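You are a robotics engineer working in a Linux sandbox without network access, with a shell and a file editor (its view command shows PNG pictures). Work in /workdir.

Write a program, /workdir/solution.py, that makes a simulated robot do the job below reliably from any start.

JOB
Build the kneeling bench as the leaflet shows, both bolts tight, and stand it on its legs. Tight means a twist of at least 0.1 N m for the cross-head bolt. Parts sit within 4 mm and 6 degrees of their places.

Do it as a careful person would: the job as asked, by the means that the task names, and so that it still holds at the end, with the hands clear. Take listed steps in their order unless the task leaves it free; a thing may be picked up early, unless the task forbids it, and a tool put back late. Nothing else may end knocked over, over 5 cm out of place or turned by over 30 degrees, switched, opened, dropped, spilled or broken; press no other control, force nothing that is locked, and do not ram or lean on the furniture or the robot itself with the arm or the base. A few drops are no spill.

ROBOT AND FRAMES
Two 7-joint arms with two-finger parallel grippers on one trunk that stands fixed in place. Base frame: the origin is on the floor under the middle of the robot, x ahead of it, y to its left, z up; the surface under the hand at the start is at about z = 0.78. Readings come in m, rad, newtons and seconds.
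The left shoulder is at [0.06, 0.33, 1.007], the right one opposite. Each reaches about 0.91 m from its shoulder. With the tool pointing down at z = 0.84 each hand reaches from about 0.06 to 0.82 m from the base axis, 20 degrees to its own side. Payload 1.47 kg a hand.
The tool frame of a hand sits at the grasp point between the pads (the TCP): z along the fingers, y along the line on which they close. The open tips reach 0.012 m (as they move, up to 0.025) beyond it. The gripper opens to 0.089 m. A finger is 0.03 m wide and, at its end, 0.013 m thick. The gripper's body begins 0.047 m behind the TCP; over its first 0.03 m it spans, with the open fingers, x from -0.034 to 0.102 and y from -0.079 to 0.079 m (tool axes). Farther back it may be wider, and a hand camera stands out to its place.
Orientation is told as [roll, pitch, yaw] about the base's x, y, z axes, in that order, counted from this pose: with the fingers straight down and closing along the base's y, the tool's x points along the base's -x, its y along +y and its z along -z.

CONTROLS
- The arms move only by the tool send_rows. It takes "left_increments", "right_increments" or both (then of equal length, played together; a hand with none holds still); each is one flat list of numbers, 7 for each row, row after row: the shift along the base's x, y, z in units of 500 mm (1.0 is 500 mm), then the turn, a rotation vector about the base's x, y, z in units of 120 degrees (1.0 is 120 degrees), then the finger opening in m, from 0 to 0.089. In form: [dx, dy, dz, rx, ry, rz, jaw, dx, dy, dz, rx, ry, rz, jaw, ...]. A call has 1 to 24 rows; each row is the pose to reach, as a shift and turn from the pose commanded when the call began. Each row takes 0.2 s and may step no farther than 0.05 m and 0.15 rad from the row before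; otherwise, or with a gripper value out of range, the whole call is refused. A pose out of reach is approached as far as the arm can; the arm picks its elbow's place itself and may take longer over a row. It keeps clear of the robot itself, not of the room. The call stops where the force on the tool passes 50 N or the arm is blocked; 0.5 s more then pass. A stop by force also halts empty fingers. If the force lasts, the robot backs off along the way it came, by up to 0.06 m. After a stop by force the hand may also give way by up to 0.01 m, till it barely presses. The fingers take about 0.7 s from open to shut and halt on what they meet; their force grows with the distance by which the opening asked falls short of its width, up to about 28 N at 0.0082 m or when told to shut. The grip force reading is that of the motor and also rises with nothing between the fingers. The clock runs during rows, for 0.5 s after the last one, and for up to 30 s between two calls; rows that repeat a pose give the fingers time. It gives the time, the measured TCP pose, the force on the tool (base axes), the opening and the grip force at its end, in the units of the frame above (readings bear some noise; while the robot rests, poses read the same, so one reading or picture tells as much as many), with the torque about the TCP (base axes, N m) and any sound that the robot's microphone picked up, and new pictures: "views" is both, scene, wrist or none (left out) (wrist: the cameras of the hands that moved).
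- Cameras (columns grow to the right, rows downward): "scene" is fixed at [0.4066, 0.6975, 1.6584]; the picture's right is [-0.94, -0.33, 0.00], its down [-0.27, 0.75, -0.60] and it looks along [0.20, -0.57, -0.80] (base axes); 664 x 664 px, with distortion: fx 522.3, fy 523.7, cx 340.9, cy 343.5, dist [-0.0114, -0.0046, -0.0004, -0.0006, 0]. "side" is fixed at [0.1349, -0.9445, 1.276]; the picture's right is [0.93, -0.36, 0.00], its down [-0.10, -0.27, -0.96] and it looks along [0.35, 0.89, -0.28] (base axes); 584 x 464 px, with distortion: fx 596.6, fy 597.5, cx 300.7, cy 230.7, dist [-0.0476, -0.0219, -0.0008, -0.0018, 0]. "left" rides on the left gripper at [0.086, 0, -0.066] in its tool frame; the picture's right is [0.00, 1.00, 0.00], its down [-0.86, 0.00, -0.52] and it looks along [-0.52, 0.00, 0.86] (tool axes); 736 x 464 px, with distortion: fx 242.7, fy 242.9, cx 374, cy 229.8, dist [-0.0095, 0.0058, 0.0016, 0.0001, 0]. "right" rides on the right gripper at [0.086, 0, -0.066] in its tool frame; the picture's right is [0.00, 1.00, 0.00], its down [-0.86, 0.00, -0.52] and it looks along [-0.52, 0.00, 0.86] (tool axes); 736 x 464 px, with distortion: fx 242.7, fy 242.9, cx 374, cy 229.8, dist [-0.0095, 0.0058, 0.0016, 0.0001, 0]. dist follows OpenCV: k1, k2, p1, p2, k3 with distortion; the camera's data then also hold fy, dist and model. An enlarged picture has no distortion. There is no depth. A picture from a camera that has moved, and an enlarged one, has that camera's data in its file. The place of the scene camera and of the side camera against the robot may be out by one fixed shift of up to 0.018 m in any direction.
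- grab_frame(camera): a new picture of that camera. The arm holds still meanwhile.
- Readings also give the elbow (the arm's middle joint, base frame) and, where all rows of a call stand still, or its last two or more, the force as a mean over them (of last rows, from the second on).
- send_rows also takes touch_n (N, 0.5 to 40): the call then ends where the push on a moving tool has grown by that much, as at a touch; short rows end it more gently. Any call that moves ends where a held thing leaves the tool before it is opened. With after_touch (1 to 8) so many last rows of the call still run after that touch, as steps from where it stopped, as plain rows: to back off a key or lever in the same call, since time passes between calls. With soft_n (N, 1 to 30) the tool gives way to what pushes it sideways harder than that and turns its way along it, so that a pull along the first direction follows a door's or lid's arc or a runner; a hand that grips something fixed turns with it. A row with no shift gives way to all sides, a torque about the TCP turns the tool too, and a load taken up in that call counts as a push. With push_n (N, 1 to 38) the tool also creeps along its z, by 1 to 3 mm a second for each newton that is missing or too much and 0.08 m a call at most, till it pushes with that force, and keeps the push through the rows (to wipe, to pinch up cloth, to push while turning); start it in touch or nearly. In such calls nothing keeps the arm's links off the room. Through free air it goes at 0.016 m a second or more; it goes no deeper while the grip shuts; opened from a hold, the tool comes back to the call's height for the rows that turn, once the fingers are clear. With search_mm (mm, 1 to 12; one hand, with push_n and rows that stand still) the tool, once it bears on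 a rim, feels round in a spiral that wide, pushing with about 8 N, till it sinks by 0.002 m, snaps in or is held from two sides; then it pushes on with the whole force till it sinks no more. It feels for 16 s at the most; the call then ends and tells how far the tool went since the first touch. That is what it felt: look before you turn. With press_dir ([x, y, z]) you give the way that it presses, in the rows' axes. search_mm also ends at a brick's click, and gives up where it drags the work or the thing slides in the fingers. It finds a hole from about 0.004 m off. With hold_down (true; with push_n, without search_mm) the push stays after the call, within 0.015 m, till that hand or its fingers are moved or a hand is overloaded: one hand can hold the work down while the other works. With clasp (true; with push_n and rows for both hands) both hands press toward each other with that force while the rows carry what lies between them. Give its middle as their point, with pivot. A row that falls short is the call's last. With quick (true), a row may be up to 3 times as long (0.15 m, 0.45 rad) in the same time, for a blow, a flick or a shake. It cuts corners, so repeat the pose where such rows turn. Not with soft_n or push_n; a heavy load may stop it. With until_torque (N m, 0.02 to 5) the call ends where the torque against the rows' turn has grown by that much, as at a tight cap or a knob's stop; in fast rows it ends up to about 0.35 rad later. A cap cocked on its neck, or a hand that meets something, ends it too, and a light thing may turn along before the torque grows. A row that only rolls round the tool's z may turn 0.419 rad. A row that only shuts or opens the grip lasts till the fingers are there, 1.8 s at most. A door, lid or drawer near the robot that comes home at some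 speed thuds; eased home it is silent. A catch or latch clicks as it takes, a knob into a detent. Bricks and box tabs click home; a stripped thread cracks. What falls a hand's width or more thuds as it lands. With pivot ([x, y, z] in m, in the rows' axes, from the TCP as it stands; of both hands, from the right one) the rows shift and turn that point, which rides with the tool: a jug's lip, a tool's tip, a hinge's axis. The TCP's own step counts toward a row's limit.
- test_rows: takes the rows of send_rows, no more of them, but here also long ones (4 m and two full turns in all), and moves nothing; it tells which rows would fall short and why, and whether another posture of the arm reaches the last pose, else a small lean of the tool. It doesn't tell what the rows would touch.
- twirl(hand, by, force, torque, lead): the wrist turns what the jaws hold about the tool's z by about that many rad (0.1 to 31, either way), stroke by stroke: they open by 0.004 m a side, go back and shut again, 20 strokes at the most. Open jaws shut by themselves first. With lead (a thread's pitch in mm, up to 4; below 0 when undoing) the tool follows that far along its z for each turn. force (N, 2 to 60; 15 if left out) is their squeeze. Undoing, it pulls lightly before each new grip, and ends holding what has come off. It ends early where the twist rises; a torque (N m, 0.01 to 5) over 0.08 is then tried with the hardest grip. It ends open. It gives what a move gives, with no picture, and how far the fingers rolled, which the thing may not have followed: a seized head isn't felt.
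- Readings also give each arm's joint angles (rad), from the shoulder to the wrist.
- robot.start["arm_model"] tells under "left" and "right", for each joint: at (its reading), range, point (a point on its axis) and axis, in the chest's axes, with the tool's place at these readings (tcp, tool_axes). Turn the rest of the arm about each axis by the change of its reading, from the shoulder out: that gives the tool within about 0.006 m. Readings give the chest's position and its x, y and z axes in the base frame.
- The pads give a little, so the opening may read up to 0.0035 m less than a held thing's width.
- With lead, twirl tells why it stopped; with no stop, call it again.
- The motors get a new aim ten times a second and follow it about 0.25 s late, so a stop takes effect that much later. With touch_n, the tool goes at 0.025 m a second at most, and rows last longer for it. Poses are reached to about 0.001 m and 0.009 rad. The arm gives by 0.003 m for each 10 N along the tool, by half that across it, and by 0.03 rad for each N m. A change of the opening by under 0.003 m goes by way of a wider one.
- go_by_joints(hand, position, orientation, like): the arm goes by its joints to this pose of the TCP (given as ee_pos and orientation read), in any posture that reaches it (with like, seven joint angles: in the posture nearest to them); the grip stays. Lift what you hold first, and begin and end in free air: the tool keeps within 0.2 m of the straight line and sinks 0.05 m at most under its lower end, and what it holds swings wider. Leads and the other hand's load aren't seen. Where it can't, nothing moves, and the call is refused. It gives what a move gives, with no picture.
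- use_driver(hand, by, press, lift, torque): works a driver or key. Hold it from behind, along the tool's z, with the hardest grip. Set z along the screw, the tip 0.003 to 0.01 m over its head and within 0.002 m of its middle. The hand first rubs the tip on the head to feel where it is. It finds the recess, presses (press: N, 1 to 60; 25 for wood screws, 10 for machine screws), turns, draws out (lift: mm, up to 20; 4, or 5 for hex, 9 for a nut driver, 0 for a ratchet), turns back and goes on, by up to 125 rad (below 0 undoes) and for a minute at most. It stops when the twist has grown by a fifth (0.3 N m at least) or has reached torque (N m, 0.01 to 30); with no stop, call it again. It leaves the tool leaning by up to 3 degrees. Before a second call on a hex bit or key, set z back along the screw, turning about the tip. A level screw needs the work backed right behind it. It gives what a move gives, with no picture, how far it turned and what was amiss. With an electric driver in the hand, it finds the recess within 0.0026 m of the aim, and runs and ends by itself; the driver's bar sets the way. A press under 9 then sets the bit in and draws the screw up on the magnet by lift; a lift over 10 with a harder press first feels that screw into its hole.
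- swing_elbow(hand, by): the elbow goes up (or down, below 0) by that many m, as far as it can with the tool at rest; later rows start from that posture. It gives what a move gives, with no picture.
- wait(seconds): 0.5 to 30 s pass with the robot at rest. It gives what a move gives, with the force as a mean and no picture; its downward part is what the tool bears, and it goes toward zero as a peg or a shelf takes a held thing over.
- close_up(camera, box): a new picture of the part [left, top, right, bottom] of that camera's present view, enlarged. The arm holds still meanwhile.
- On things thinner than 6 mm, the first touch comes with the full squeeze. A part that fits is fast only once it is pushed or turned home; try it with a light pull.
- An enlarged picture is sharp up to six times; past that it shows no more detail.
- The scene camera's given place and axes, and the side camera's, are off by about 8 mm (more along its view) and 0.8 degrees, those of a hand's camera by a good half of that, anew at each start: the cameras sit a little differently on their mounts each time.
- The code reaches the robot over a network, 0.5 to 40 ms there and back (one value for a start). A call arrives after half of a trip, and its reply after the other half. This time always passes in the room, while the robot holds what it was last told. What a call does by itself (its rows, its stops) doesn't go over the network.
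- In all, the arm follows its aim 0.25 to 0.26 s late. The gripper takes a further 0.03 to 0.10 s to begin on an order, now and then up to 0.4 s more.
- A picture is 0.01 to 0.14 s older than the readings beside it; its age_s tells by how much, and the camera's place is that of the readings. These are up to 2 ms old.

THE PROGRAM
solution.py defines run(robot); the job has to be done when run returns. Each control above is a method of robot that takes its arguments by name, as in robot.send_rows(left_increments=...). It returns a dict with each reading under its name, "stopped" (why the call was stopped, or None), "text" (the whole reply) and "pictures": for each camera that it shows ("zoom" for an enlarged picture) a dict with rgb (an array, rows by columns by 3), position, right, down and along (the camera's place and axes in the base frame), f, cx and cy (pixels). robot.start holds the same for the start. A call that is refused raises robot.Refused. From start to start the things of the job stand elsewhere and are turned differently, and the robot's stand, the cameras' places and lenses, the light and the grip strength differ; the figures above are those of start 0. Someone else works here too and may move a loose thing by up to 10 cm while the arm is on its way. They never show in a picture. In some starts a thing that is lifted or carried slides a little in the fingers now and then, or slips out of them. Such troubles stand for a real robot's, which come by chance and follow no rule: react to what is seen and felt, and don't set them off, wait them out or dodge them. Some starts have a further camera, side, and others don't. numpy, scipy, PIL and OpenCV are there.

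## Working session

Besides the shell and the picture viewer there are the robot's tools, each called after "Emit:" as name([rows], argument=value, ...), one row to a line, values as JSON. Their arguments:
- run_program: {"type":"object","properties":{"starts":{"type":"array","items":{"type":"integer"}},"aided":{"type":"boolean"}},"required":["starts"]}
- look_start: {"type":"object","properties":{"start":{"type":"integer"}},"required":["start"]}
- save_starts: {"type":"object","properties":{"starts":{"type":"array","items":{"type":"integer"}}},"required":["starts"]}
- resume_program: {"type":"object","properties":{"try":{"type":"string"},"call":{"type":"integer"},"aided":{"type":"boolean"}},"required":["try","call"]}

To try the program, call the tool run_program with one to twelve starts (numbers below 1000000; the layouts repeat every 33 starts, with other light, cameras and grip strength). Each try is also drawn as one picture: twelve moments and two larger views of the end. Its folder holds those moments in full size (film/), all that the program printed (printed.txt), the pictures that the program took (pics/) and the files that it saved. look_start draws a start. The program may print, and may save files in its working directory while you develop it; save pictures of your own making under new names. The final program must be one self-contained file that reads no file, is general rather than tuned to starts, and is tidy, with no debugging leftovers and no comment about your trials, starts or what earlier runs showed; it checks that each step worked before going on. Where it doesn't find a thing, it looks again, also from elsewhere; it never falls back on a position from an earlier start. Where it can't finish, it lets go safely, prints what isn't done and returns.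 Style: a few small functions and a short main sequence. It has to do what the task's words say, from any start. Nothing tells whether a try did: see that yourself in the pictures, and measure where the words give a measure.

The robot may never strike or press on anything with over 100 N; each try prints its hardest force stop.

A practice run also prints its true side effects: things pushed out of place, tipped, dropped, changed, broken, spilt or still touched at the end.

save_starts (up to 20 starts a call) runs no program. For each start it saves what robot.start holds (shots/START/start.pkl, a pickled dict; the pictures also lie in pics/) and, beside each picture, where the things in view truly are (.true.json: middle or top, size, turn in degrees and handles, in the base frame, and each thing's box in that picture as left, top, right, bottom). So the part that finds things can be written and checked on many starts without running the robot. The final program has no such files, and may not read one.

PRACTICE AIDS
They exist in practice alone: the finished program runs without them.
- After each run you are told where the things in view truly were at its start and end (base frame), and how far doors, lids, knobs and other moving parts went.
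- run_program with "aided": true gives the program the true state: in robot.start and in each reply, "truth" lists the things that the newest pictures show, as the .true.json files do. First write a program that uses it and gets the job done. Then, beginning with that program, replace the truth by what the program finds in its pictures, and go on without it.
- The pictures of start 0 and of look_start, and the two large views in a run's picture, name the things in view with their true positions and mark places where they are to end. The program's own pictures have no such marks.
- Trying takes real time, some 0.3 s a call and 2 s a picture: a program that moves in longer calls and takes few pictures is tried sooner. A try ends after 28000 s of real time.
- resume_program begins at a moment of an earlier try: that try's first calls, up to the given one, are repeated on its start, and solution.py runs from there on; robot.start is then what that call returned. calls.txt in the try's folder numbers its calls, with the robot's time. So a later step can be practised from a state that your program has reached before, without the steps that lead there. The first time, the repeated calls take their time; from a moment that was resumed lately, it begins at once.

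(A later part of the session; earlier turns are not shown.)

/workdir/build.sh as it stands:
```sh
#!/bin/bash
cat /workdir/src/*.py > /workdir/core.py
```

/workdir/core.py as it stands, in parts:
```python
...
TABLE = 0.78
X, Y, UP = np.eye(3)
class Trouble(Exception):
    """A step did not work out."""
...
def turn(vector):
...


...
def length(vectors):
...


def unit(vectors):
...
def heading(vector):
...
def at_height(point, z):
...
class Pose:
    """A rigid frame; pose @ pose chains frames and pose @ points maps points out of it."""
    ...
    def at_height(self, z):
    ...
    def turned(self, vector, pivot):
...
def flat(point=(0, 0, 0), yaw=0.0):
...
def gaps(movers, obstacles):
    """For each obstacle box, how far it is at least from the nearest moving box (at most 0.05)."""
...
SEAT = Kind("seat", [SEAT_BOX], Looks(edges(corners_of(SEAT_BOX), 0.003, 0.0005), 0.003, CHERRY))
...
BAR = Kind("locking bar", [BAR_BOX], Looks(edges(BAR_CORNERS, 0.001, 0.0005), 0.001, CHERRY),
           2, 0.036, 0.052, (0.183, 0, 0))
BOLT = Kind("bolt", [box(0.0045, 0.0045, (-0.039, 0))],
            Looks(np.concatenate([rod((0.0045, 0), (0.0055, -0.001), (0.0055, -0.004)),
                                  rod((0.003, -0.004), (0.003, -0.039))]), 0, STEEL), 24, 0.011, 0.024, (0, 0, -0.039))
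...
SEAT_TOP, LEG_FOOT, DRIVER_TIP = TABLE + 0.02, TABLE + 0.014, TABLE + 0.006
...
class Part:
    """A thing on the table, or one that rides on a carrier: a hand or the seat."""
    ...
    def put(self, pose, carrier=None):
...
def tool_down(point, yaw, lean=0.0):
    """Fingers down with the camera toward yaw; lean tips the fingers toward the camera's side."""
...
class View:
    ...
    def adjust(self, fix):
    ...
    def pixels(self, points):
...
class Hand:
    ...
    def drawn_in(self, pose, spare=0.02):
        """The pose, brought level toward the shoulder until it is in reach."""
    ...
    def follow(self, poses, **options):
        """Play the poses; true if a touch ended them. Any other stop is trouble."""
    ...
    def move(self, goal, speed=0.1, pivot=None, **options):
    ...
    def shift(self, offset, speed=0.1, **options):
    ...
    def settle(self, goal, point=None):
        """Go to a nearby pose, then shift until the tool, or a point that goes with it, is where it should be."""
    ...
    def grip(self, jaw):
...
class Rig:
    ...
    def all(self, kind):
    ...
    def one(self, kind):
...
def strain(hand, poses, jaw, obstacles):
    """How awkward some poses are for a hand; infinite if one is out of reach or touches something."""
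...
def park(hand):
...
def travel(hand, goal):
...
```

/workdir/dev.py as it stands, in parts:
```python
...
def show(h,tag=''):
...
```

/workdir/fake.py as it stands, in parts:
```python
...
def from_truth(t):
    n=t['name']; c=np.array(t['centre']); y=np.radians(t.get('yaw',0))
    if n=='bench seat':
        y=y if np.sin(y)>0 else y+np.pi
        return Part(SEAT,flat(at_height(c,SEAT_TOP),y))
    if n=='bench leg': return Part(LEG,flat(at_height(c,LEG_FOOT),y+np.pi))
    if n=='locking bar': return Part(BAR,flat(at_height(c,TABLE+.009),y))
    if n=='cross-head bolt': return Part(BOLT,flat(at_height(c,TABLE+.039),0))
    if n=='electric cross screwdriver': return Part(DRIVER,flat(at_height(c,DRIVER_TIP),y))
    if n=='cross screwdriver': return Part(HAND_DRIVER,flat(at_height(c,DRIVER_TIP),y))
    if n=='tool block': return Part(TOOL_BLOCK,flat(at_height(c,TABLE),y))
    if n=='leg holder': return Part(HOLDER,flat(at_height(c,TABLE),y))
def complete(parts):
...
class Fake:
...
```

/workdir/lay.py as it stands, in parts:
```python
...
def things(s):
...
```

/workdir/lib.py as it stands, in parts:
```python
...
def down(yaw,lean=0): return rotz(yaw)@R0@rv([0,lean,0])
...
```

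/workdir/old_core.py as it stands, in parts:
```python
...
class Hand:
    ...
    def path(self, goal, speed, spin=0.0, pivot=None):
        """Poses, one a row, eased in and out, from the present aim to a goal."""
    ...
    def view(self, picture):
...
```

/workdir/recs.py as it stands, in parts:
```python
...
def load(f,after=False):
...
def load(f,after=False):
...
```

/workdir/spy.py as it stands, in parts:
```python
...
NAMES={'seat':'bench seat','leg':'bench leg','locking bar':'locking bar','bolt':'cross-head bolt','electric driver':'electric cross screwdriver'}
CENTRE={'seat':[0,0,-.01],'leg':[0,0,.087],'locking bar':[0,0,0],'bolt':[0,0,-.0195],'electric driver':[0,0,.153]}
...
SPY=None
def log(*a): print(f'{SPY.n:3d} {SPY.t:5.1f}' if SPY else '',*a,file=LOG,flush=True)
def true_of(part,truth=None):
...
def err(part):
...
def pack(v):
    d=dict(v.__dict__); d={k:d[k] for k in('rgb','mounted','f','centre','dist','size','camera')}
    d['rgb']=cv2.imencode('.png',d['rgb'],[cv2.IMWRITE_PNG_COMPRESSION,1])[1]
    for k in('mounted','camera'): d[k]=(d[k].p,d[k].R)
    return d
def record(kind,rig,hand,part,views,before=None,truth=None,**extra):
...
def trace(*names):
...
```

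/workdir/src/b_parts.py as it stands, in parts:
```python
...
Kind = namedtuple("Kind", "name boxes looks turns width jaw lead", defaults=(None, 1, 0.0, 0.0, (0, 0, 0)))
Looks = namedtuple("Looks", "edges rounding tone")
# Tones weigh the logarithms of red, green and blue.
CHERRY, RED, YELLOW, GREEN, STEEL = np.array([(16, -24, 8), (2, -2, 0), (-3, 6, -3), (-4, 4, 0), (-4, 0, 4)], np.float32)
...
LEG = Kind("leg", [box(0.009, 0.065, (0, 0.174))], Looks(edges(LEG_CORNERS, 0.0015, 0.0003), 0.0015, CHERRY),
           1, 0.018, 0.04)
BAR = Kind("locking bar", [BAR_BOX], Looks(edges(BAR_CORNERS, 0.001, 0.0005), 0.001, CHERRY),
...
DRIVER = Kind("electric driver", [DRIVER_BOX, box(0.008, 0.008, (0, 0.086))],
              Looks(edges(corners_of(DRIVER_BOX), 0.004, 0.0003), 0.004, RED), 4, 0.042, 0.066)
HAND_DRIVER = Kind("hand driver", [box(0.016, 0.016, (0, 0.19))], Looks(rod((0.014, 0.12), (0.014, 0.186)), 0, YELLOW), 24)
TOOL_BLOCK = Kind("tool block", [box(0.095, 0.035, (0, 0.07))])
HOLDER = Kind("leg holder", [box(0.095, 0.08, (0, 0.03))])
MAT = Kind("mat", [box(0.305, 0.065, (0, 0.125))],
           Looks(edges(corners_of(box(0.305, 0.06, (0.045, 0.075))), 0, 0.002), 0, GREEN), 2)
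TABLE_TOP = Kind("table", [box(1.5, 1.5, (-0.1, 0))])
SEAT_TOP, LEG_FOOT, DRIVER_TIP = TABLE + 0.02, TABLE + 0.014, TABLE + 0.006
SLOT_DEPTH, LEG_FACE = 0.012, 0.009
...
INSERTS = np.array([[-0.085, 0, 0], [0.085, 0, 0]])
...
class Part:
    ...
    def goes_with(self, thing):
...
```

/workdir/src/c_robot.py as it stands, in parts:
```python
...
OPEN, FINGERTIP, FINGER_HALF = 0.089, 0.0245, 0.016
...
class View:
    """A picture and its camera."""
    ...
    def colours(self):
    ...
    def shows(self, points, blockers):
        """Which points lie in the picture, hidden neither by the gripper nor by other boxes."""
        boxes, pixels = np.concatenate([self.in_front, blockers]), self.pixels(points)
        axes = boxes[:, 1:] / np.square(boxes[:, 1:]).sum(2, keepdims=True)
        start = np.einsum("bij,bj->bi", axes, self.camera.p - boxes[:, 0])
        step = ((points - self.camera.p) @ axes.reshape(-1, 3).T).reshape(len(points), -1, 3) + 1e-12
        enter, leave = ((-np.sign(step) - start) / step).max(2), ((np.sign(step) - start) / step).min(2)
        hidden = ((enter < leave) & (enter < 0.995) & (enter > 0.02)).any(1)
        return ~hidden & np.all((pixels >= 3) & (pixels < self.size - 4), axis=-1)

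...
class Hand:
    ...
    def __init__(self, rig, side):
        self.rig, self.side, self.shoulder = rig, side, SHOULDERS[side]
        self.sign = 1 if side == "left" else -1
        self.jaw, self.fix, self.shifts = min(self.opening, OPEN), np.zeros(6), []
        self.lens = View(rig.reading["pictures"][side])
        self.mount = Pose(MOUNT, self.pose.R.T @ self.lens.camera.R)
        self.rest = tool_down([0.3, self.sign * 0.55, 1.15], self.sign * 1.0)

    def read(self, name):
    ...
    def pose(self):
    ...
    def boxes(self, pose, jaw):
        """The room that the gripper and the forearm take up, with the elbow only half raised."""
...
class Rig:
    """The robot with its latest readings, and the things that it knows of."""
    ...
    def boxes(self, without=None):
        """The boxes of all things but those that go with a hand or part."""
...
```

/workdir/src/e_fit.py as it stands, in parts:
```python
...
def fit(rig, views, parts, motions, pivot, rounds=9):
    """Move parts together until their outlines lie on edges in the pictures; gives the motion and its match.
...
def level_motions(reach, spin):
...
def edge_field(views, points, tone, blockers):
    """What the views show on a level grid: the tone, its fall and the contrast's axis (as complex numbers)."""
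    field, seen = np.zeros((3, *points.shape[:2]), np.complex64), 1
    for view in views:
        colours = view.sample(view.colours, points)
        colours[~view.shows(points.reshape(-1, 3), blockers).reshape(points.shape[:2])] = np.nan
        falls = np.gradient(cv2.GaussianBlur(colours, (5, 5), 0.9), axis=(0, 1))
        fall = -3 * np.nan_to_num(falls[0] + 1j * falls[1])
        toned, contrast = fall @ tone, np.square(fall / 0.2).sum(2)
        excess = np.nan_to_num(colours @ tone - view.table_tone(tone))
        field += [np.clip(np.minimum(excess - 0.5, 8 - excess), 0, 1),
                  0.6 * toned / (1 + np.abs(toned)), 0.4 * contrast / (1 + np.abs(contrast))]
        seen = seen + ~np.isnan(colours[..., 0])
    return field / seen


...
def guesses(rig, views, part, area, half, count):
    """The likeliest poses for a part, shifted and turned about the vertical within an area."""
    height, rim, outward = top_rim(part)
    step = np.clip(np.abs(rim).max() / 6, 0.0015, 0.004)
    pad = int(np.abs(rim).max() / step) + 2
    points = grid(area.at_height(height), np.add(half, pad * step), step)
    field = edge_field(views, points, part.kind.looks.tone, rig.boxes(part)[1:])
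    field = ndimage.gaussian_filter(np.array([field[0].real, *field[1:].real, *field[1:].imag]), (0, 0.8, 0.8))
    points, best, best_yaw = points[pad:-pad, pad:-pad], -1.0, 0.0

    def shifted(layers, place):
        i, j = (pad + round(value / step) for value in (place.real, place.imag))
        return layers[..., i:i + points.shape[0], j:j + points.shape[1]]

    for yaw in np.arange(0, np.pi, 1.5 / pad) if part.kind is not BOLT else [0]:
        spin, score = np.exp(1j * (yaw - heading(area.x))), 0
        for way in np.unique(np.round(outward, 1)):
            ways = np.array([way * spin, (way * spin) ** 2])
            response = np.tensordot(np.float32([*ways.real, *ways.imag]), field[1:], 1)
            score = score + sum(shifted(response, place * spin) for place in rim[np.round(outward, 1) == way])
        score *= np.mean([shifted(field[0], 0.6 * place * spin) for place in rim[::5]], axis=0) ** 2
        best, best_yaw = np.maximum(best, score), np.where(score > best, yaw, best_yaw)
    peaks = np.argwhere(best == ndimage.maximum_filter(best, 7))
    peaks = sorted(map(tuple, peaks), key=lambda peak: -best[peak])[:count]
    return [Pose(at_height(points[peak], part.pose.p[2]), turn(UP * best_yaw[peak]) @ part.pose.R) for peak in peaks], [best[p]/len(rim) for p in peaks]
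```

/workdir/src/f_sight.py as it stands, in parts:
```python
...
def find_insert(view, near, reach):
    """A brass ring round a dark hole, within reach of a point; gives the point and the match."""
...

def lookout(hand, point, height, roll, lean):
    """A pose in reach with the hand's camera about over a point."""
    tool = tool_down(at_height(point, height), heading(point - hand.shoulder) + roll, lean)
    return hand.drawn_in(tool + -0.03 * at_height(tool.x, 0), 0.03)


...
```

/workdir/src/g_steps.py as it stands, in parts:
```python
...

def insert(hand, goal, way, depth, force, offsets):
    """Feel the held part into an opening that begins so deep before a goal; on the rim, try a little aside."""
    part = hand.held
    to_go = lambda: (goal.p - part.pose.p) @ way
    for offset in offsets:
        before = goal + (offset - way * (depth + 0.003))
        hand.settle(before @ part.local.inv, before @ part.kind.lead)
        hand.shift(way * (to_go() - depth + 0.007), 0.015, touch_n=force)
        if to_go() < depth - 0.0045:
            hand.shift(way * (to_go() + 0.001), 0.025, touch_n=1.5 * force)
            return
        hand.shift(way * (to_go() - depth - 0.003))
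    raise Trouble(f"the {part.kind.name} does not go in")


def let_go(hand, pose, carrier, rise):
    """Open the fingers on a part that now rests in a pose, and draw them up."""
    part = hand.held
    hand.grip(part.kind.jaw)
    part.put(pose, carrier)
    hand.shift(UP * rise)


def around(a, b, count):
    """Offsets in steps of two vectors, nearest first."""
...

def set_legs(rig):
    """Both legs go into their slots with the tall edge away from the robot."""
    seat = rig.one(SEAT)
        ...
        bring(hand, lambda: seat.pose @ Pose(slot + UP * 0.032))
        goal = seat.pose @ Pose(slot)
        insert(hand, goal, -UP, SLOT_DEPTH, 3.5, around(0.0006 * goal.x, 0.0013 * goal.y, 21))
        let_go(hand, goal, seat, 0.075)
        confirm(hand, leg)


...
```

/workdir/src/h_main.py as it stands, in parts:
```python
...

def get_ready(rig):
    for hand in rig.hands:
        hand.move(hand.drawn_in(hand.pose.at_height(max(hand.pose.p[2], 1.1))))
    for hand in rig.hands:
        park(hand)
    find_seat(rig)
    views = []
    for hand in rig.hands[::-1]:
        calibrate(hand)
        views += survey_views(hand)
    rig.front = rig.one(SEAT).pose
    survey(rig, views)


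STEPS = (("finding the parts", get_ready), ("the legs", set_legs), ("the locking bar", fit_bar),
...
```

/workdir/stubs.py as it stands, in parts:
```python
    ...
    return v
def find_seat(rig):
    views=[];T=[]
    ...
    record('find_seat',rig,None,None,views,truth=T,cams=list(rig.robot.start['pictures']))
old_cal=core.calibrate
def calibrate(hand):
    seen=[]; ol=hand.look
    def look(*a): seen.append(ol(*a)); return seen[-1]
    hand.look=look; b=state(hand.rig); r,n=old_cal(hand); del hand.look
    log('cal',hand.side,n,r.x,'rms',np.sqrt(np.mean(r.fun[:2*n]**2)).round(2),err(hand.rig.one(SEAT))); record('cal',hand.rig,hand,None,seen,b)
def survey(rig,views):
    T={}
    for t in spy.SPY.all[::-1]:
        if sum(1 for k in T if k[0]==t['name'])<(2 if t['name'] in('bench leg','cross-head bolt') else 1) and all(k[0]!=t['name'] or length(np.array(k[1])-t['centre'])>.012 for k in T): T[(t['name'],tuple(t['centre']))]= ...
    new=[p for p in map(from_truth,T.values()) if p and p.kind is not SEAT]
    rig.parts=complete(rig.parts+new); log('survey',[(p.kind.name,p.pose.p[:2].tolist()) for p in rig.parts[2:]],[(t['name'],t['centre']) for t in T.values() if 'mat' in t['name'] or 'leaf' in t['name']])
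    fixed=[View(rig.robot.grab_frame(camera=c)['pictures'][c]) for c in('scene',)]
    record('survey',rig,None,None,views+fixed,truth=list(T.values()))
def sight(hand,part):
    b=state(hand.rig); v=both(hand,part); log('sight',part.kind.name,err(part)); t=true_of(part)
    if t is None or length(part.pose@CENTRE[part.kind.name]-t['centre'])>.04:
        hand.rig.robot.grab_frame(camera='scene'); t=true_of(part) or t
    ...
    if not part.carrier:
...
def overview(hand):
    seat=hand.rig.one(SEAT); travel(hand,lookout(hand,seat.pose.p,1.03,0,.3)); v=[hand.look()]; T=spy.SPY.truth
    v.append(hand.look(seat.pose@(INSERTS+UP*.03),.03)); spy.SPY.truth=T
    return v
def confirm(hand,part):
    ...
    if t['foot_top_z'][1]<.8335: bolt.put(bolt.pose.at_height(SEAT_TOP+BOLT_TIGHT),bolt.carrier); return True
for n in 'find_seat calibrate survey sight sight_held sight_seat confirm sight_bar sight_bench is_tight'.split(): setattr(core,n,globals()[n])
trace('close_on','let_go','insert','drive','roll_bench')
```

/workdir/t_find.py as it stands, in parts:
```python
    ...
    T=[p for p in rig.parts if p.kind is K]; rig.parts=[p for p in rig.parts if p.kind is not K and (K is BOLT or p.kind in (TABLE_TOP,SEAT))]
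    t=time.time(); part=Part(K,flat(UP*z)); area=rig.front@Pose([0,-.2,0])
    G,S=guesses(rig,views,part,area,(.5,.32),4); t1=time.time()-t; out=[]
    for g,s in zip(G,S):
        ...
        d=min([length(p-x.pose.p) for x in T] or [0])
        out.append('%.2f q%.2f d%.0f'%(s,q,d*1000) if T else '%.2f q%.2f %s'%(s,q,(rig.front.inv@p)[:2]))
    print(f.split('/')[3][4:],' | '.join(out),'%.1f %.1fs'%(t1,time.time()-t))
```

```bash
cd /workdir && cat > t_dist.py <<'E'
from recs import *
from fake import from_truth,complete
from lay import things
D={}
for n in range(20):
    P=[p for p in map(from_truth,{(t['name'],tuple(np.round(t['centre'],2))):t for t in things(n)}.values()) if p]
    seat=[p for p in P if p.kind is SEAT][0].pose
    D.setdefault('seat',[]).append([*seat.p[:2],heading(seat.x)-np.pi/2])
    for p in P:
        L=seat.inv@p.pose; D.setdefault(p.kind.name+'*',[]).append([*L.p[:2],(heading(L.x)+np.pi/2)%np.pi-np.pi/2 if p.kind is not BAR else heading(L.x)%np.pi])
    for t in things(n):
        if 'mat' in t['name'] or 'leaf' in t['name']: D.setdefault(t['name'],[]).append([*(seat.inv@t['centre'])[:2],0])
    st=pickle.load(open(f'shots/{n}/start.pkl','rb'))
    for h in('left','right'): D.setdefault(h,[]).append([*(seat.inv@st[h+'_ee_pos'])[:2],st[h+'_ee_pos'][2]]); D.setdefault(h+'abs',[]).append(st[h+'_ee_pos'])
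for k,v in D.items(): v=np.array(v); print(k,len(v),np.percentile(v,[0,10,50,90,100],axis=0).T.round(2).tolist())
E
python t_dist.py; for k in driver hd; do python t_find.py $k > /tmp/$k.txt 2>&1 & done; wait; cut -c1-60 /tmp/driver.txt | paste - <(cut -c1-60 /tmp/hd.txt);  for k in bolt mat; do python t_find.py $k > /tmp/$k.txt 2>&1 & done; wait; cat /tmp/bolt.txt; cut -c1-70 /tmp/mat.txt
```

```text
seat 20 [[0.31, 0.32, 0.38, 0.47, 0.52], [-0.33, -0.18, 0.04, 0.12, 0.16], [-0.84, -0.09, -0.02, 0.07, 0.1]]
seat* 20 [[0.0, 0.0, 0.0, 0.0, 0.0], [0.0, 0.0, 0.0, 0.0, 0.0], [0.0, 0.0, 0.0, 0.0, 0.0]]
leg* 40 [[-0.04, 0.01, 0.08, 0.15, 0.2], [-0.27, -0.24, -0.21, -0.2, -0.18], [-0.44, -0.23, 0.02, 0.33, 0.51]]
locking bar* 20 [[0.2, 0.25, 0.29, 0.31, 0.32], [-0.31, -0.3, -0.23, -0.18, -0.12], [0.72, 1.48, 1.57, 1.73, 2.16]]
bolt* 40 [[-0.12, -0.08, 0.14, 0.25, 0.36], [-0.34, -0.32, -0.19, -0.11, -0.1], [-1.57, -1.55, -1.49, 1.54, 1.54]]
electric driver* 19 [[0.29, 0.3, 0.36, 0.41, 0.43], [-0.09, -0.06, 0.01, 0.05, 0.06], [-1.5, -1.45, -1.03, 1.47, 1.54]]
hand driver* 19 [[0.3, 0.35, 0.38, 0.4, 0.43], [-0.17, -0.14, -0.07, -0.03, -0.02], [-1.54, -1.47, -1.08, 1.47, 1.54]]
tool block* 18 [[0.3, 0.32, 0.37, 0.41, 0.42], [-0.13, -0.1, -0.04, 0.0, 0.02], [-1.54, -1.48, -1.1, 1.35, 1.54]]
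leg holder* 15 [[-0.02, -0.01, 0.04, 0.08, 0.14], [-0.25, -0.23, -0.21, -0.2, -0.19], [-0.44, -0.2, 0.02, 0.24, 0.47]]
left 20 [[0.1, 0.15, 0.2, 0.35, 0.62], [-0.09, -0.06, -0.0, 0.12, 0.32], [1.04, 1.06, 1.09, 1.15, 1.15]]
leftabs 20 [[0.32, 0.32, 0.38, 0.44, 0.49], [-0.03, 0.04, 0.25, 0.49, 0.64], [1.04, 1.06, 1.09, 1.15, 1.15]]
right 20 [[-0.38, -0.27, -0.18, -0.12, -0.09], [-0.13, -0.1, -0.03, 0.07, 0.12], [1.04, 1.05, 1.1, 1.13, 1.15]]
rightabs 20 [[0.36, 0.37, 0.39, 0.45, 0.55], [-0.43, -0.34, -0.11, -0.05, -0.02], [1.04, 1.05, 1.1, 1.13, 1.15]]
rolled green yoga mat 3 [[-0.26, -0.25, -0.23, -0.22, -0.22], [-0.46, -0.45, -0.42, -0.41, -0.41], [0.0, 0.0, 0.0, 0.0, 0.0]]
start10 0.05 q0.46 d2 | 0.04 q0.21 d40 | 0.03 q0.14 d129 | 0	start10 0.08 q0.52 d0 | 0.03 q0.12 d597 | 0.03 q0.18 d924 | 
start2 0.06 q0.41 d2 | 0.03 q0.22 d33 | 0.01 q0.14 d913 | 0.	start2 0.08 q0.52 d2 | 0.03 q0.12 d570 | 0.03 q0.14 d664 | 0
start3 0.06 q0.41 d1 | 0.03 q0.20 d39 | 0.01 q0.20 d266 | 0.	start3 0.09 q0.52 d2 | 0.03 q0.15 d640 | 0.03 q0.15 d642 | 0
start6 0.04 q0.35 d3 | 0.01 q0.13 d176 | 0.01 q0.17 d911 | 0	start6 0.06 q0.49 d0 | 0.06 q0.48 d1 | 0.04 q0.15 d130 | 0.0
start0 0.05 q0.29 d22 | 0.01 q0.16 d953 | 0.00 q0.16 d322 | 	start0 0.07 q0.48 d3 | 0.03 q0.09 d703 | 0.02 q0.09 d729 | 0
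start1 0.02 q0.39 d1 | 0.02 q0.25 d35 | 0.01 q0.19 d885 | 0.	start1 0.10 q0.55 d1 | 0.04 q0.21 d667 | 0.02 q0.11 d635 | 0
start11 0.02 q0.24 d71 | 0.00 q0.14 d908 | 0.00 q0.11 d919 |	start11 0.06 q0.42 d4 | 0.06 q0.46 d4 | 0.03 q0.12 d645 | 0.
start4 0.04 q0.41 d1 | 0.01 q0.16 d892 | 0.01 q0.15 d157 | 0	start4 0.08 q0.51 d1 | 0.04 q0.11 d552 | 0.02 q0.15 d524 | 0
start5 0.04 q0.16 d133 | 0.00 q0.15 d239 | 0.00 q0.13 d228 |	start5 0.05 q0.44 d2 | 0.04 q0.25 d55 | 0.03 q0.32 d31 | 0.0
start7 0.07 q0.44 d3 | 0.01 q0.12 d123 | 0.01 q0.16 d861 | 0	start7 0.17 q0.55 d2 | 0.03 q0.27 d38 | 0.02 q0.15 d642 | 0.
start8 0.05 q0.43 d5 | 0.03 q0.24 d34 | 0.01 q0.14 d155 | 0.	start8 0.08 q0.52 d1 | 0.03 q0.23 d703 | 0.03 q0.12 d914 | 0
start9 0.03 q0.17 d130 | 0.01 q0.22 d73 | 0.00 q0.14 d285 | 	start9 0.06 q0.47 d3 | 0.06 q0.48 d3 | 0.03 q0.19 d90 | 0.02
start10 0.10 q0.39 d0 | 0.07 q0.22 d283 | 0.06 q0.29 d231 | 0.05 q0.28 d237 22.8 23.6s
start2 0.06 q0.21 d329 | 0.06 q0.22 d347 | 0.06 q0.37 d1 | 0.06 q0.38 d1 23.8 24.8s
start3 0.06 q0.18 d173 | 0.06 q0.22 d375 | 0.05 q0.22 d561 | 0.04 q0.15 d331 23.3 24.2s
start6 0.09 q0.39 d0 | 0.06 q0.23 d244 | 0.06 q0.21 d316 | 0.06 q0.21 d300 17.4 18.3s
start0 0.09 q0.43 d1 | 0.07 q0.24 d534 | 0.06 q0.28 d538 | 0.05 q0.23 d714 15.3 16.0s
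start1 0.07 q0.53 d1 | 0.07 q0.23 d341 | 0.06 q0.20 d335 | 0.06 q0.22 d338 17.7 18.6s
start11 0.07 q0.39 d2 | 0.06 q0.24 d304 | 0.06 q0.26 d467 | 0.04 q0.29 d243 18.0 18.6s
start4 0.15 q0.42 d1 | 0.14 q0.47 d1 | 0.08 q0.23 d273 | 0.08 q0.22 d336 16.2 16.8s
start5 0.07 q0.21 d281 | 0.06 q0.37 d1 | 0.05 q0.17 d157 | 0.04 q0.20 d473 15.8 16.5s
start7 0.10 q0.39 d2 | 0.06 q0.26 d262 | 0.06 q0.21 d190 | 0.06 q0.39 d1 15.8 16.5s
start8 0.08 q0.41 d1 | 0.08 q0.20 d229 | 0.08 q0.20 d214 | 0.08 q0.25 d299 14.5 15.3s
start9 0.08 q0.37 d1 | 0.07 q0.23 d376 | 0.07 q0.23 d307 | 0.07 q0.23 d376 14.8 15.6s
start10 0.13 q0.27 [-0.26 -0.44] | 0.10 q0.22 [-0.23 -0.46] | 0.10 q0.
start2 0.12 q0.25 [-0.26 -0.44] | 0.10 q0.21 [-0.26 -0.4 ] | 0.10 q0.2
start3 0.11 q0.21 [-0.22 -0.45] | 0.11 q0.25 [-0.16 -0.48] | 0.09 q0.2
start6 0.12 q0.27 [-0.22 -0.46] | 0.11 q0.27 [-0.16 -0.47] | 0.10 q0.2
start0 0.13 q0.26 [-0.22 -0.47] | 0.11 q0.26 [-0.16 -0.48] | 0.10 q0.2
start1 0.12 q0.27 [-0.27 -0.46] | 0.10 q0.26 [-0.21 -0.46] | 0.08 q0.2
start11 0.12 q0.25 [-0.22 -0.45] | 0.09 q0.26 [-0.16 -0.46] | 0.09 q0.
start4 0.13 q0.28 [-0.22 -0.47] | 0.11 q0.28 [-0.16 -0.47] | 0.10 q0.2
start5 0.12 q0.27 [-0.29 -0.45] | 0.10 q0.26 [-0.22 -0.46] | 0.09 q0.2
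start7 0.14 q0.28 [-0.22 -0.47] | 0.11 q0.23 [-0.16 -0.46] | 0.10 q0.2
start8 0.11 q0.22 [-0.28 -0.41] | 0.10 q0.28 [-0.21 -0.42] | 0.09 q0.2
start9 0.12 q0.23 [-0.27 -0.44] | 0.10 q0.25 [-0.21 -0.45] | 0.09 q0.1
```

```bash
cd /workdir && python - <<'E'
s=open('src/e_fit.py').read()
s=s.replace('''        colours[~view.shows(points.reshape(-1, 3), blockers).reshape(points.shape[:2])] = np.nan
''','''        shown = view.shows(points[::3, ::3], blockers).repeat(3, 0).repeat(3, 1)
        colours[~shown[:len(points), :points.shape[1]]] = np.nan
''')
s=s.replace('''for yaw in np.arange(0, np.pi, 1.5 / pad) if part.kind is not BOLT else [0]:''','''for yaw in np.arange(0, np.pi, 1.5 / pad) if np.ptp(np.abs(rim)) > step else [0]:''')
s=s.replace('''        score *= np.mean([shifted(field[0], 0.6 * place * spin) for place in rim[::5]], axis=0) ** 2
''','''        inside, outside = (np.mean([shifted(field[0], place * spin) for place in places[::3]], axis=0)
                           for places in (0.6 * rim, rim + 3 * step * outward))
        score *= np.maximum(inside - 0.7 * outside, 0)
''')
s=s.replace("pad = int(np.abs(rim).max() / step) + 2","pad = int(np.abs(rim).max() / step) + 5")
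s=s.replace("np.arange(0, np.pi, 1.5 / pad)","np.arange(0, np.pi, 1.5 / (pad - 2))")
open('src/e_fit.py','w').write(s)
s=open('src/c_robot.py').read()
s=s.replace('''        step = ((points - self.camera.p) @ axes.reshape(-1, 3).T).reshape(len(points), -1, 3) + 1e-12
        enter, leave = ((-np.sign(step) - start) / step).max(2), ((np.sign(step) - start) / step).min(2)
        hidden = ((enter < leave) & (enter < 0.995) & (enter > 0.02)).any(1)
''','''        step = np.tensordot(points - self.camera.p, axes, (-1, 2)) + 1e-12
        enter, leave = ((-np.sign(step) - start) / step).max(-1), ((np.sign(step) - start) / step).min(-1)
        hidden = ((enter < leave) & (enter < 0.995) & (enter > 0.02)).any(-1)
''')
open('src/c_robot.py','w').write(s)
E
./build.sh; sed -i 's/area=rig.front@Pose(\[0,-.2,0\])/area=rig.front@Pose([.1,-.2,0])/; s/(.5,.32),4/(.45,.32),4/' t_find.py; export OMP_NUM_THREADS=1 OPENBLAS_NUM_THREADS=1; for k in bolt leg; do python t_find.py $k > /tmp/$k.txt 2>&1 & done; wait; cat /tmp/bolt.txt /tmp/leg.txt
cat > t_seat0.py <<'E'
from recs import *
from fake import *
for n in range(20):
    f=Fake(n); rig=Rig(f); views=[View(f.start['pictures'][h.side],in_front=h.boxes(h.pose,OPEN)) for h in rig.hands]
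    T=[from_truth(t) for t in things(n) if t['name']=='bench seat'][0]
    part=Part(SEAT,flat(UP*SEAT_TOP)); t=time.time(); G,S=guesses(rig,views,part,flat([.45,0,0]),(.25,.45),3); out=[]
    for g,s in zip(G,S):
        part.put(g); m,q=fit(rig,views,[part],level_motions(.008,.06),g.p,5); out.append('%.2f q%.2f d%.0f'%(s,q,1000*length((m@g).p-T.pose.p)))
    print(n,' | '.join(out),'%.1f'%(time.time()-t))
E
python t_seat0.py
```

```text
start10 0.17 q0.39 d0 | 0.08 q0.52 d1 | 0.03 q0.27 d311 | 0.03 q0.20 d256 3.2 4.0s
start2 0.11 q0.38 d1 | 0.10 q0.37 d1 | 0.04 q0.21 d330 | 0.04 q0.23 d376 3.1 4.0s
start3 0.07 q0.37 d1 | 0.07 q0.42 d2 | 0.06 q0.45 d412 | 0.04 q0.18 d172 3.2 4.0s
start6 0.13 q0.39 d0 | 0.09 q0.45 d1 | 0.05 q0.42 d266 | 0.04 q0.24 d245 3.0 3.7s
start0 0.16 q0.43 d1 | 0.11 q0.42 d2 | 0.04 q0.27 d410 | 0.04 q0.25 d534 2.9 3.6s
start1 0.15 q0.53 d1 | 0.09 q0.40 d1 | 0.04 q0.23 d341 | 0.03 q0.21 d335 2.9 3.7s
start11 0.11 q0.39 d1 | 0.04 q0.28 d243 | 0.04 q0.33 d4 | 0.03 q0.25 d304 2.8 3.3s
start4 0.23 q0.42 d1 | 0.20 q0.47 d1 | 0.05 q0.23 d274 | 0.05 q0.24 d335 2.7 3.5s
start5 0.10 q0.37 d1 | 0.05 q0.36 d238 | 0.03 q0.23 d295 | 0.03 q0.25 d302 3.0 3.7s
start7 0.12 q0.39 d1 | 0.11 q0.39 d1 | 0.05 q0.30 d253 | 0.04 q0.21 d191 3.4 4.4s
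start8 0.14 q0.41 d1 | 0.08 q0.39 d3 | 0.05 q0.25 d299 | 0.04 q0.20 d229 3.2 4.2s
start9 0.13 q0.37 d1 | 0.04 q0.23 d307 | 0.04 q0.22 d376 | 0.04 q0.22 d366 3.0 4.0s
start10 0.09 q0.43 d1 | 0.06 q0.34 d1 | 0.04 q0.16 d288 | 0.04 q0.13 d455 0.6 1.3s
start2 0.07 q0.25 d17 | 0.05 q0.16 d332 | 0.05 q0.16 d442 | 0.05 q0.18 d81 0.6 1.2s
start3 0.08 q0.36 d3 | 0.06 q0.24 d449 | 0.05 q0.15 d301 | 0.04 q0.28 d28 0.6 1.2s
start6 0.09 q0.45 d1 | 0.06 q0.13 d338 | 0.06 q0.35 d1 | 0.06 q0.17 d466 0.6 1.3s
start0 0.11 q0.46 d2 | 0.08 q0.38 d3 | 0.06 q0.14 d297 | 0.05 q0.16 d340 0.6 1.2s
start1 0.06 q0.50 d1 | 0.06 q0.20 d279 | 0.06 q0.17 d290 | 0.05 q0.16 d454 0.6 1.3s
start11 0.14 q0.20 d431 | 0.11 q0.39 d2 | 0.10 q0.34 d3 | 0.06 q0.22 d268 0.6 1.2s
start4 0.10 q0.15 d356 | 0.06 q0.41 d1 | 0.05 q0.14 d473 | 0.05 q0.29 d6 0.7 1.4s
start5 0.10 q0.45 d1 | 0.06 q0.16 d263 | 0.05 q0.15 d267 | 0.05 q0.12 d441 0.6 1.2s
start7 0.11 q0.37 d1 | 0.07 q0.36 d3 | 0.06 q0.16 d512 | 0.05 q0.18 d467 0.6 1.3s
start8 0.11 q0.45 d1 | 0.07 q0.38 d1 | 0.04 q0.16 d296 | 0.04 q0.13 d309 0.6 1.3s
start9 0.10 q0.40 d2 | 0.04 q0.17 d212 | 0.04 q0.16 d422 | 0.04 q0.11 d321 0.6 1.1s
0 0.19 q0.37 d4 | 0.13 q0.30 d38 | 0.13 q0.30 d55 2.0
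1 0.17 q0.44 d4 | 0.11 q0.36 d43 | 0.09 q0.38 d43 2.2
2 0.22 q0.42 d2 | 0.14 q0.35 d46 | 0.13 q0.35 d28 2.1
3 0.16 q0.52 d4 | 0.12 q0.37 d37 | 0.06 q0.29 d133 2.1
4 0.25 q0.57 d7 | 0.15 q0.43 d34 | 0.13 q0.39 d50 2.2
5 0.21 q0.51 d7 | 0.14 q0.42 d53 | 0.13 q0.34 d53 2.1
6 0.24 q0.41 d1 | 0.14 q0.31 d39 | 0.14 q0.29 d43 1.8
7 0.26 q0.52 d2 | 0.16 q0.38 d42 | 0.14 q0.37 d40 2.2
8 0.23 q0.51 d7 | 0.14 q0.43 d39 | 0.14 q0.39 d42 2.0
9 0.25 q0.45 d6 | 0.16 q0.34 d44 | 0.15 q0.36 d41 2.0
10 0.24 q0.49 d2 | 0.14 q0.34 d40 | 0.14 q0.36 d50 1.9
11 0.26 q0.45 d4 | 0.15 q0.32 d40 | 0.15 q0.38 d46 2.1
12 0.12 q0.43 d1 | 0.09 q0.32 d46 | 0.08 q0.37 d41 2.2
13 0.19 q0.46 d2 | 0.14 q0.37 d41 | 0.13 q0.39 d36 2.0
14 0.18 q0.45 d2 | 0.11 q0.39 d33 | 0.10 q0.36 d49 1.9
15 0.14 q0.37 d5 | 0.09 q0.31 d46 | 0.09 q0.32 d62 2.0
16 0.23 q0.48 d6 | 0.14 q0.34 d43 | 0.13 q0.36 d43 2.0
17 0.22 q0.37 d4 | 0.15 q0.28 d38 | 0.11 q0.25 d80 2.1
18 0.19 q0.44 d7 | 0.11 q0.28 d48 | 0.11 q0.34 d36 2.0
19 0.18 q0.43 d5 | 0.10 q0.34 d32 | 0.10 q0.31 d44 1.8
```

```bash
cd /workdir && python - <<'E'
s=open('src/e_fit.py').read()
a=s.index('    return [Pose(at_height(points[peak]')
s=s[:a]+'''    return [(best[peak] / len(rim), Pose(at_height(points[peak], part.pose.p[2]), turn(UP * best_yaw[peak]) @ part.pose.R))
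            for peak in peaks]


def refit(rig, views, part, motions, rounds=9, pivot=None):
    """Fit a part, with all that rides on it, and leave it there; gives the match."""
    group = [part] + [other for other in rig.parts if other.carrier is part]
    motion, match = fit(rig, views, group, motions, part.boxes[0, 0] if pivot is None else pivot, rounds)
    part.put(motion @ part.pose, part.carrier)
    return match


def search(rig, views, part, rests, area, half):
    """Put a part where the views show it best, resting in one of some ways within an area; true if it is there."""
    found = [(0.0, 0.0, part.pose)]
    for rest in rests:
        part.put(rest)
        for score, guess in guesses(rig, views, part, area, half, 5):
            for yaw in (0, np.pi)[:1 + part.kind.turns % 2]:
                part.put(guess.turned(UP * yaw, guess.p))
                match = refit(rig, views, part, level_motions(0.008, 0.06), 5)
                others = [other.boxes for other in rig.parts if other.kind.looks and not other.goes_with(part)]
                if not others or gaps(part.boxes, np.concatenate(others)).min() > -0.006:
                    found.append((match * np.cbrt(score), match, part.pose))
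    _, match, pose = max(found, key=first)
    part.put(pose)
    return match > part.kind.looks.least
'''
open('src/e_fit.py','w').write(s)
s=open('src/b_parts.py').read()
s=s.replace('Looks = namedtuple("Looks", "edges rounding tone")','Looks = namedtuple("Looks", "edges rounding tone least", defaults=(0.3,))')
s=s.replace('0.002), 0, GREEN), 2)','0.002), 0, GREEN, 0.15), 2)')
open('src/b_parts.py','w').write(s)

s=open('src/f_sight.py').read()
a=s.index('def lookout')
s=s[:a]+'''def lookout(hand, point, height, lean=0.54):
    """A pose in reach with the hand's camera about over a point; at the usual lean it looks straight down."""
    tool = tool_down(at_height(point, height), heading(point - hand.shoulder), lean)
    return hand.drawn_in(tool + -0.04 * at_height(tool.x, 0), 0.03)


def look_down(rig, point):
    """A wide and an enlarged picture of the table round a point, by the hand on that side."""
    hand = min(rig.hands, key=lambda hand: length(point - hand.shoulder))
    travel(hand, lookout(hand, point, 1.15))
    return [hand.look(), hand.look(at_height(point, TABLE) + 0.04 * unit(at_height(hand.pose.x, 0)), 0.2)]


def find(rig, views, part, rests, area, half):
    """Search an area for a part, with more pictures from other places for as long as it does not show."""
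    for spot in ((0, 0), (0.5, 0.3), (-0.5, 0.3), (0.4, -0.4), (-0.4, -0.4), None):
        if search(rig, views, part, rests, area, half):
            return
        if spot:
            views += look_down(rig, area @ [*np.multiply(spot, half), 0])
    raise Trouble(f"the {part.kind.name} is not to be seen")


def calibrate(hand):
    """Find how the hand's camera sits on its mount, and the seat, from several views of the two inserts."""
    seat, seen = hand.rig.one(SEAT), []

    def errors(x):
        pose = flat([x[6], x[7], SEAT_TOP + x[9]], x[8])
        for view, _, _ in seen:
            view.adjust(x[:6])
        misses = [1000 * (view.pixels(pose @ insert) - pixel) / view.f for view, insert, pixel in seen]
        return np.r_[np.ravel(misses), 1500 * x[9], 100 * x[:3], 70 * x[3:6]]

    for along, height, yaw in ((0.15, 0.27, 0), (-0.15, 0.27, 0), (0, 0.25, -1.3 * hand.sign),
                               (0, 0.05, -1.35), (0, 0.05, 1.35)):
        pose = tool_down(seat.pose @ [along * hand.sign, 0, height], heading(-seat.pose.y) + yaw)
        if height < 0.1 and strain(hand, [pose], OPEN, hand.rig.boxes()) == np.inf:
            continue
        travel(hand, hand.drawn_in(pose))
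        for insert in INSERTS:
            view = hand.look(seat.pose @ insert, 0.025)
            point, match = find_insert(view, seat.pose @ insert, 0.015)
            if match > 0.03 and view.shows(point + 0.008 * np.array([X, -X, Y, -Y]), hand.rig.boxes(seat)).all():
                seen.append((view, insert, view.pixels(point)))
        if len(seen) < 2:
            raise Trouble("the seat's inserts are not to be seen")
        start = np.r_[hand.fix, seat.pose.p[:2], heading(seat.pose.x), 0]
        result = least_squares(errors, start, x_scale=0.001, loss="soft_l1", f_scale=2.0)
        hand.fix = result.x[:6]
        seat.put(flat([*result.x[6:8], SEAT_TOP], result.x[8]))
    return result, len(seen)


def find_seat(rig, views):
    seat = Part(SEAT, flat(UP * SEAT_TOP))
    find(rig, views, seat, [seat.pose], flat([0.42, 0, 0], np.pi / 2), (0.45, 0.25))
    rig.parts.append(Part(SEAT, seat.pose @ flat(yaw=0 if seat.pose.y[0] < 0 else np.pi)))


def survey(rig):
    """Find all the other things, which stand behind and beside the seat."""
    spots = ((0.38, 0.0), (0.28, -0.2), (0.14, -0.2), (0.03, -0.12), (-0.16, -0.15))
    views = [view for spot in spots for view in look_down(rig, rig.front @ [*spot, 0])]
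    for kind, height in ((MAT, TABLE), (DRIVER, DRIVER_TIP), (HAND_DRIVER, DRIVER_TIP), (LEG, LEG_FOOT), (LEG, LEG_FOOT),
                         (BAR, TABLE + 0.009), (BOLT, TABLE + 0.039), (BOLT, TABLE + 0.039)):
        part = Part(kind, flat(UP * height))
        find(rig, views, part, [part.pose], rig.front @ Pose([0.1, -0.2, 0]), (0.45, 0.32))
        rig.parts.append(part)
    left, right = sorted((leg.pose.p for leg in rig.all(LEG)), key=lambda point: -point @ rig.front.x)
    electric, manual = rig.one(DRIVER).pose.p, rig.one(HAND_DRIVER).pose.p
    rig.parts += [Part(HOLDER, flat(at_height(left + 0.06 * unit(right - left), TABLE), heading(right - left))),
                  Part(TOOL_BLOCK, flat(at_height((electric + manual) / 2, TABLE), heading(manual - electric)))]
    return views
'''
open('src/f_sight.py','w').write(s)

s=open('src/h_main.py').read()
a=s.index('def get_ready'); b=s.index('STEPS =')
s=s[:a]+'''def get_ready(rig):
    views = [hand.look() for hand in rig.hands]
    for hand in rig.hands:
        hand.move(hand.drawn_in(hand.pose.at_height(max(hand.pose.p[2], 1.1))))
    for hand in rig.hands:
        park(hand)
    find_seat(rig, views)
    for hand in rig.hands[::-1]:
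        calibrate(hand)
    rig.front = rig.one(SEAT).pose
    survey(rig)


'''+s[b:]
open('src/h_main.py','w').write(s)

s=open('src/g_steps.py').read()
a=s.index('def insert('); b=s.index('def let_go')
s=s[:a]+'''def insert(hand, goal, way, depth, force, offsets):
    """Feel the held part into an opening that begins so deep before a goal; on the rim, try a little aside."""
    part, lead = hand.held, hand.held.kind.lead
    to_go = lambda: (goal @ lead - part.pose @ lead) @ way
    for offset in offsets:
        before = goal + (offset - way * (depth + 0.003))
        hand.settle(before @ part.local.inv, before @ lead)
        hand.shift(way * (to_go() - depth + 0.0075), 0.015, touch_n=force)
        if to_go() < depth - 0.0045:
            hand.shift(way * (to_go() + 0.001), 0.025, touch_n=1.5 * force)
            return
        hand.shift(way * (to_go() - depth - 0.003))
    raise Trouble(f"the {part.kind.name} does not go in")


'''+s[b:]
s=s.replace('''        goal = seat.pose @ Pose(slot)
        insert(hand, goal, -UP, SLOT_DEPTH, 3.5, around(0.0006 * goal.x, 0.0013 * goal.y, 21))
        let_go(hand, goal, seat, 0.075)
        confirm(hand, leg)
''','''        goal = seat.pose @ Pose(slot)
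        lower_leg(hand, goal)
        let_go(hand, goal, seat, 0.075)
        confirm(hand, leg)
''')
s=s.replace('''def set_legs(rig):''','''def lower_leg(hand, goal):
    """Feel one corner of the tipped leg into its slot, draw it to the slot's end and let the other corner follow."""
    leg, tip = hand.held, goal.x * 0.08
    tipped = (goal + (0.005 * UP - 0.003 * goal.y)).turned(-tip, goal @ LEG.lead)
    insert(hand, tipped, -UP, 0.007, 3.5, [k * 0.0006 * goal.x for k in (0, 1, -1, 0, 2, -2, 3, -3)])
    hand.shift(0.005 * goal.y, 0.015, touch_n=2.5)
    corner = leg.pose @ LEG.lead
    if not hand.move(leg.pose.turned(tip, corner) @ leg.local.inv, 0.025, corner, touch_n=3.5):
        hand.shift(UP * (goal.p[2] - leg.pose.p[2]), 0.015, touch_n=3.5)
    hand.grip(0.025)


def set_legs(rig):''')
open('src/g_steps.py','w').write(s)
s=open('src/b_parts.py').read()
s=s.replace('''           1, 0.018, 0.04)''','''           1, 0.018, 0.04, (0, 0.065, 0))''')
open('src/b_parts.py','w').write(s)

s=open('stubs.py').read()
a=s.index('def find_seat'); b=s.index('def sight(')
s=s[:a]+'''old_cal=core.calibrate
def calibrate(hand):
    r,n=old_cal(hand); log('cal',hand.side,n,r.x,'rms',np.sqrt(np.mean(r.fun[:2*n]**2)).round(2),r.fun[:2*n].round(1),err(hand.rig.one(SEAT)))
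old_survey=core.survey
old_look=core.look_down
VIEWS=[]
def look_down(rig,p): v=old_look(rig,p); VIEWS.extend(v); log('look_down',p); return v
def survey(rig):
    try: old_survey(rig)
    finally:
        spy.SPY.truth=list({(t['name'],tuple(t['centre'])):t for t in spy.SPY.all}.values())
        record('survey',rig,None,None,VIEWS)
        for p in rig.parts[1:]:
            if p.kind.name in NAMES:
                log('survey',p.kind.name,err(p)); t=true_of(p)
                if length(p.pose@CENTRE[p.kind.name]-t['centre'])>.003: print('survey',p.kind.name,err(p))
'''+s[b:]
s=s.replace("'find_seat calibrate","'look_down calibrate").replace('lookout(hand,seat.pose.p,1.03,0,.3)','lookout(hand,seat.pose.p,1.03,.3)').replace("trace('close_on'","trace('lower_leg','close_on'")
open('stubs.py','w').write(s)
s=open('spy.py').read()
s=s.replace("'size','camera')}","'size','camera','in_front')}")
open('spy.py','w').write(s)
E
./build.sh; cat > solution.py <<'E'
import os; os.environ['OMP_NUM_THREADS']=os.environ['OPENBLAS_NUM_THREADS']='1'
import sys; sys.path.insert(0,'/workdir')
import stubs
from spy import run
E
cat > t_calfeas.py <<'E'
from recs import *
from fake import *
for n in range(20):
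    f=Fake(n); rig=Rig(f); seat=[from_truth(t) for t in things(n) if t['name']=='bench seat'][0]; rig.parts+=complete([p for p in map(from_truth,{(t['name'],tuple(np.round(t['centre'],2))):t for t in things(n)}.values()) if p]); out=[]
    for hand in rig.hands:
        for along, height, yaw in ((0.15, 0.27, 0), (-0.15, 0.27, 0), (0, 0.25, -1.3 * hand.sign),(0, 0.05, -1.35), (0, 0.05, 1.35)):
            pose = tool_down(seat.pose @ [along * hand.sign, 0, height], heading(-seat.pose.y) + yaw)
            out.append('%.0f'%(1000*length(hand.drawn_in(pose).p-pose.p)) if height>.1 else '%.1f/%.0f'%(strain(hand,[pose],OPEN,rig.boxes()),1000*gaps(hand.boxes(pose,OPEN),rig.boxes(rig.one(SEAT))).min()))
    print(n,*out)
E
python t_calfeas.py
```

```text
0 0 0 0 0.4/46 0.8/46 0 80 0 1.2/46 0.4/46
1 0 85 0 0.4/46 1.8/46 0 0 0 0.9/46 0.4/46
2 0 0 0 0.4/46 1.2/46 0 0 0 1.4/46 0.4/46
3 0 0 0 0.4/46 1.1/46 0 0 0 1.1/46 0.4/46
4 0 0 0 0.4/46 0.8/46 0 105 0 1.2/46 0.4/46
5 0 0 0 0.4/46 1.1/46 0 0 0 1.3/46 0.4/46
6 0 0 0 0.4/46 1.0/46 0 5 0 1.4/46 0.4/46
7 0 0 0 0.4/46 0.8/46 0 75 0 1.2/46 0.4/46
8 0 0 0 0.4/46 1.3/46 0 0 0 1.2/46 0.4/46
9 0 0 0 0.4/46 0.8/46 0 80 0 1.3/46 0.4/46
10 0 0 0 0.4/46 0.8/46 0 75 0 1.2/46 0.4/46
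11 0 0 0 0.4/46 0.7/46 0 100 0 1.6/46 0.4/46
12 0 0 0 0.4/46 1.0/46 0 0 0 1.4/46 0.4/46
13 0 0 0 0.4/46 0.8/46 0 105 0 1.3/46 0.4/46
14 0 0 0 0.4/46 1.3/46 0 0 0 1.1/46 0.4/46
15 0 0 0 0.4/46 1.4/46 0 0 0 1.2/46 0.4/46
16 0 0 0 0.4/46 0.7/46 0 115 0 1.3/46 0.4/46
17 0 95 0 0.4/46 1.8/46 0 0 0 0.8/46 0.4/46
18 0 25 0 0.4/46 1.4/46 0 0 0 0.9/46 0.4/46
19 140 195 145 inf/46 inf/46 0 0 0 1.2/46 0.4/46
```

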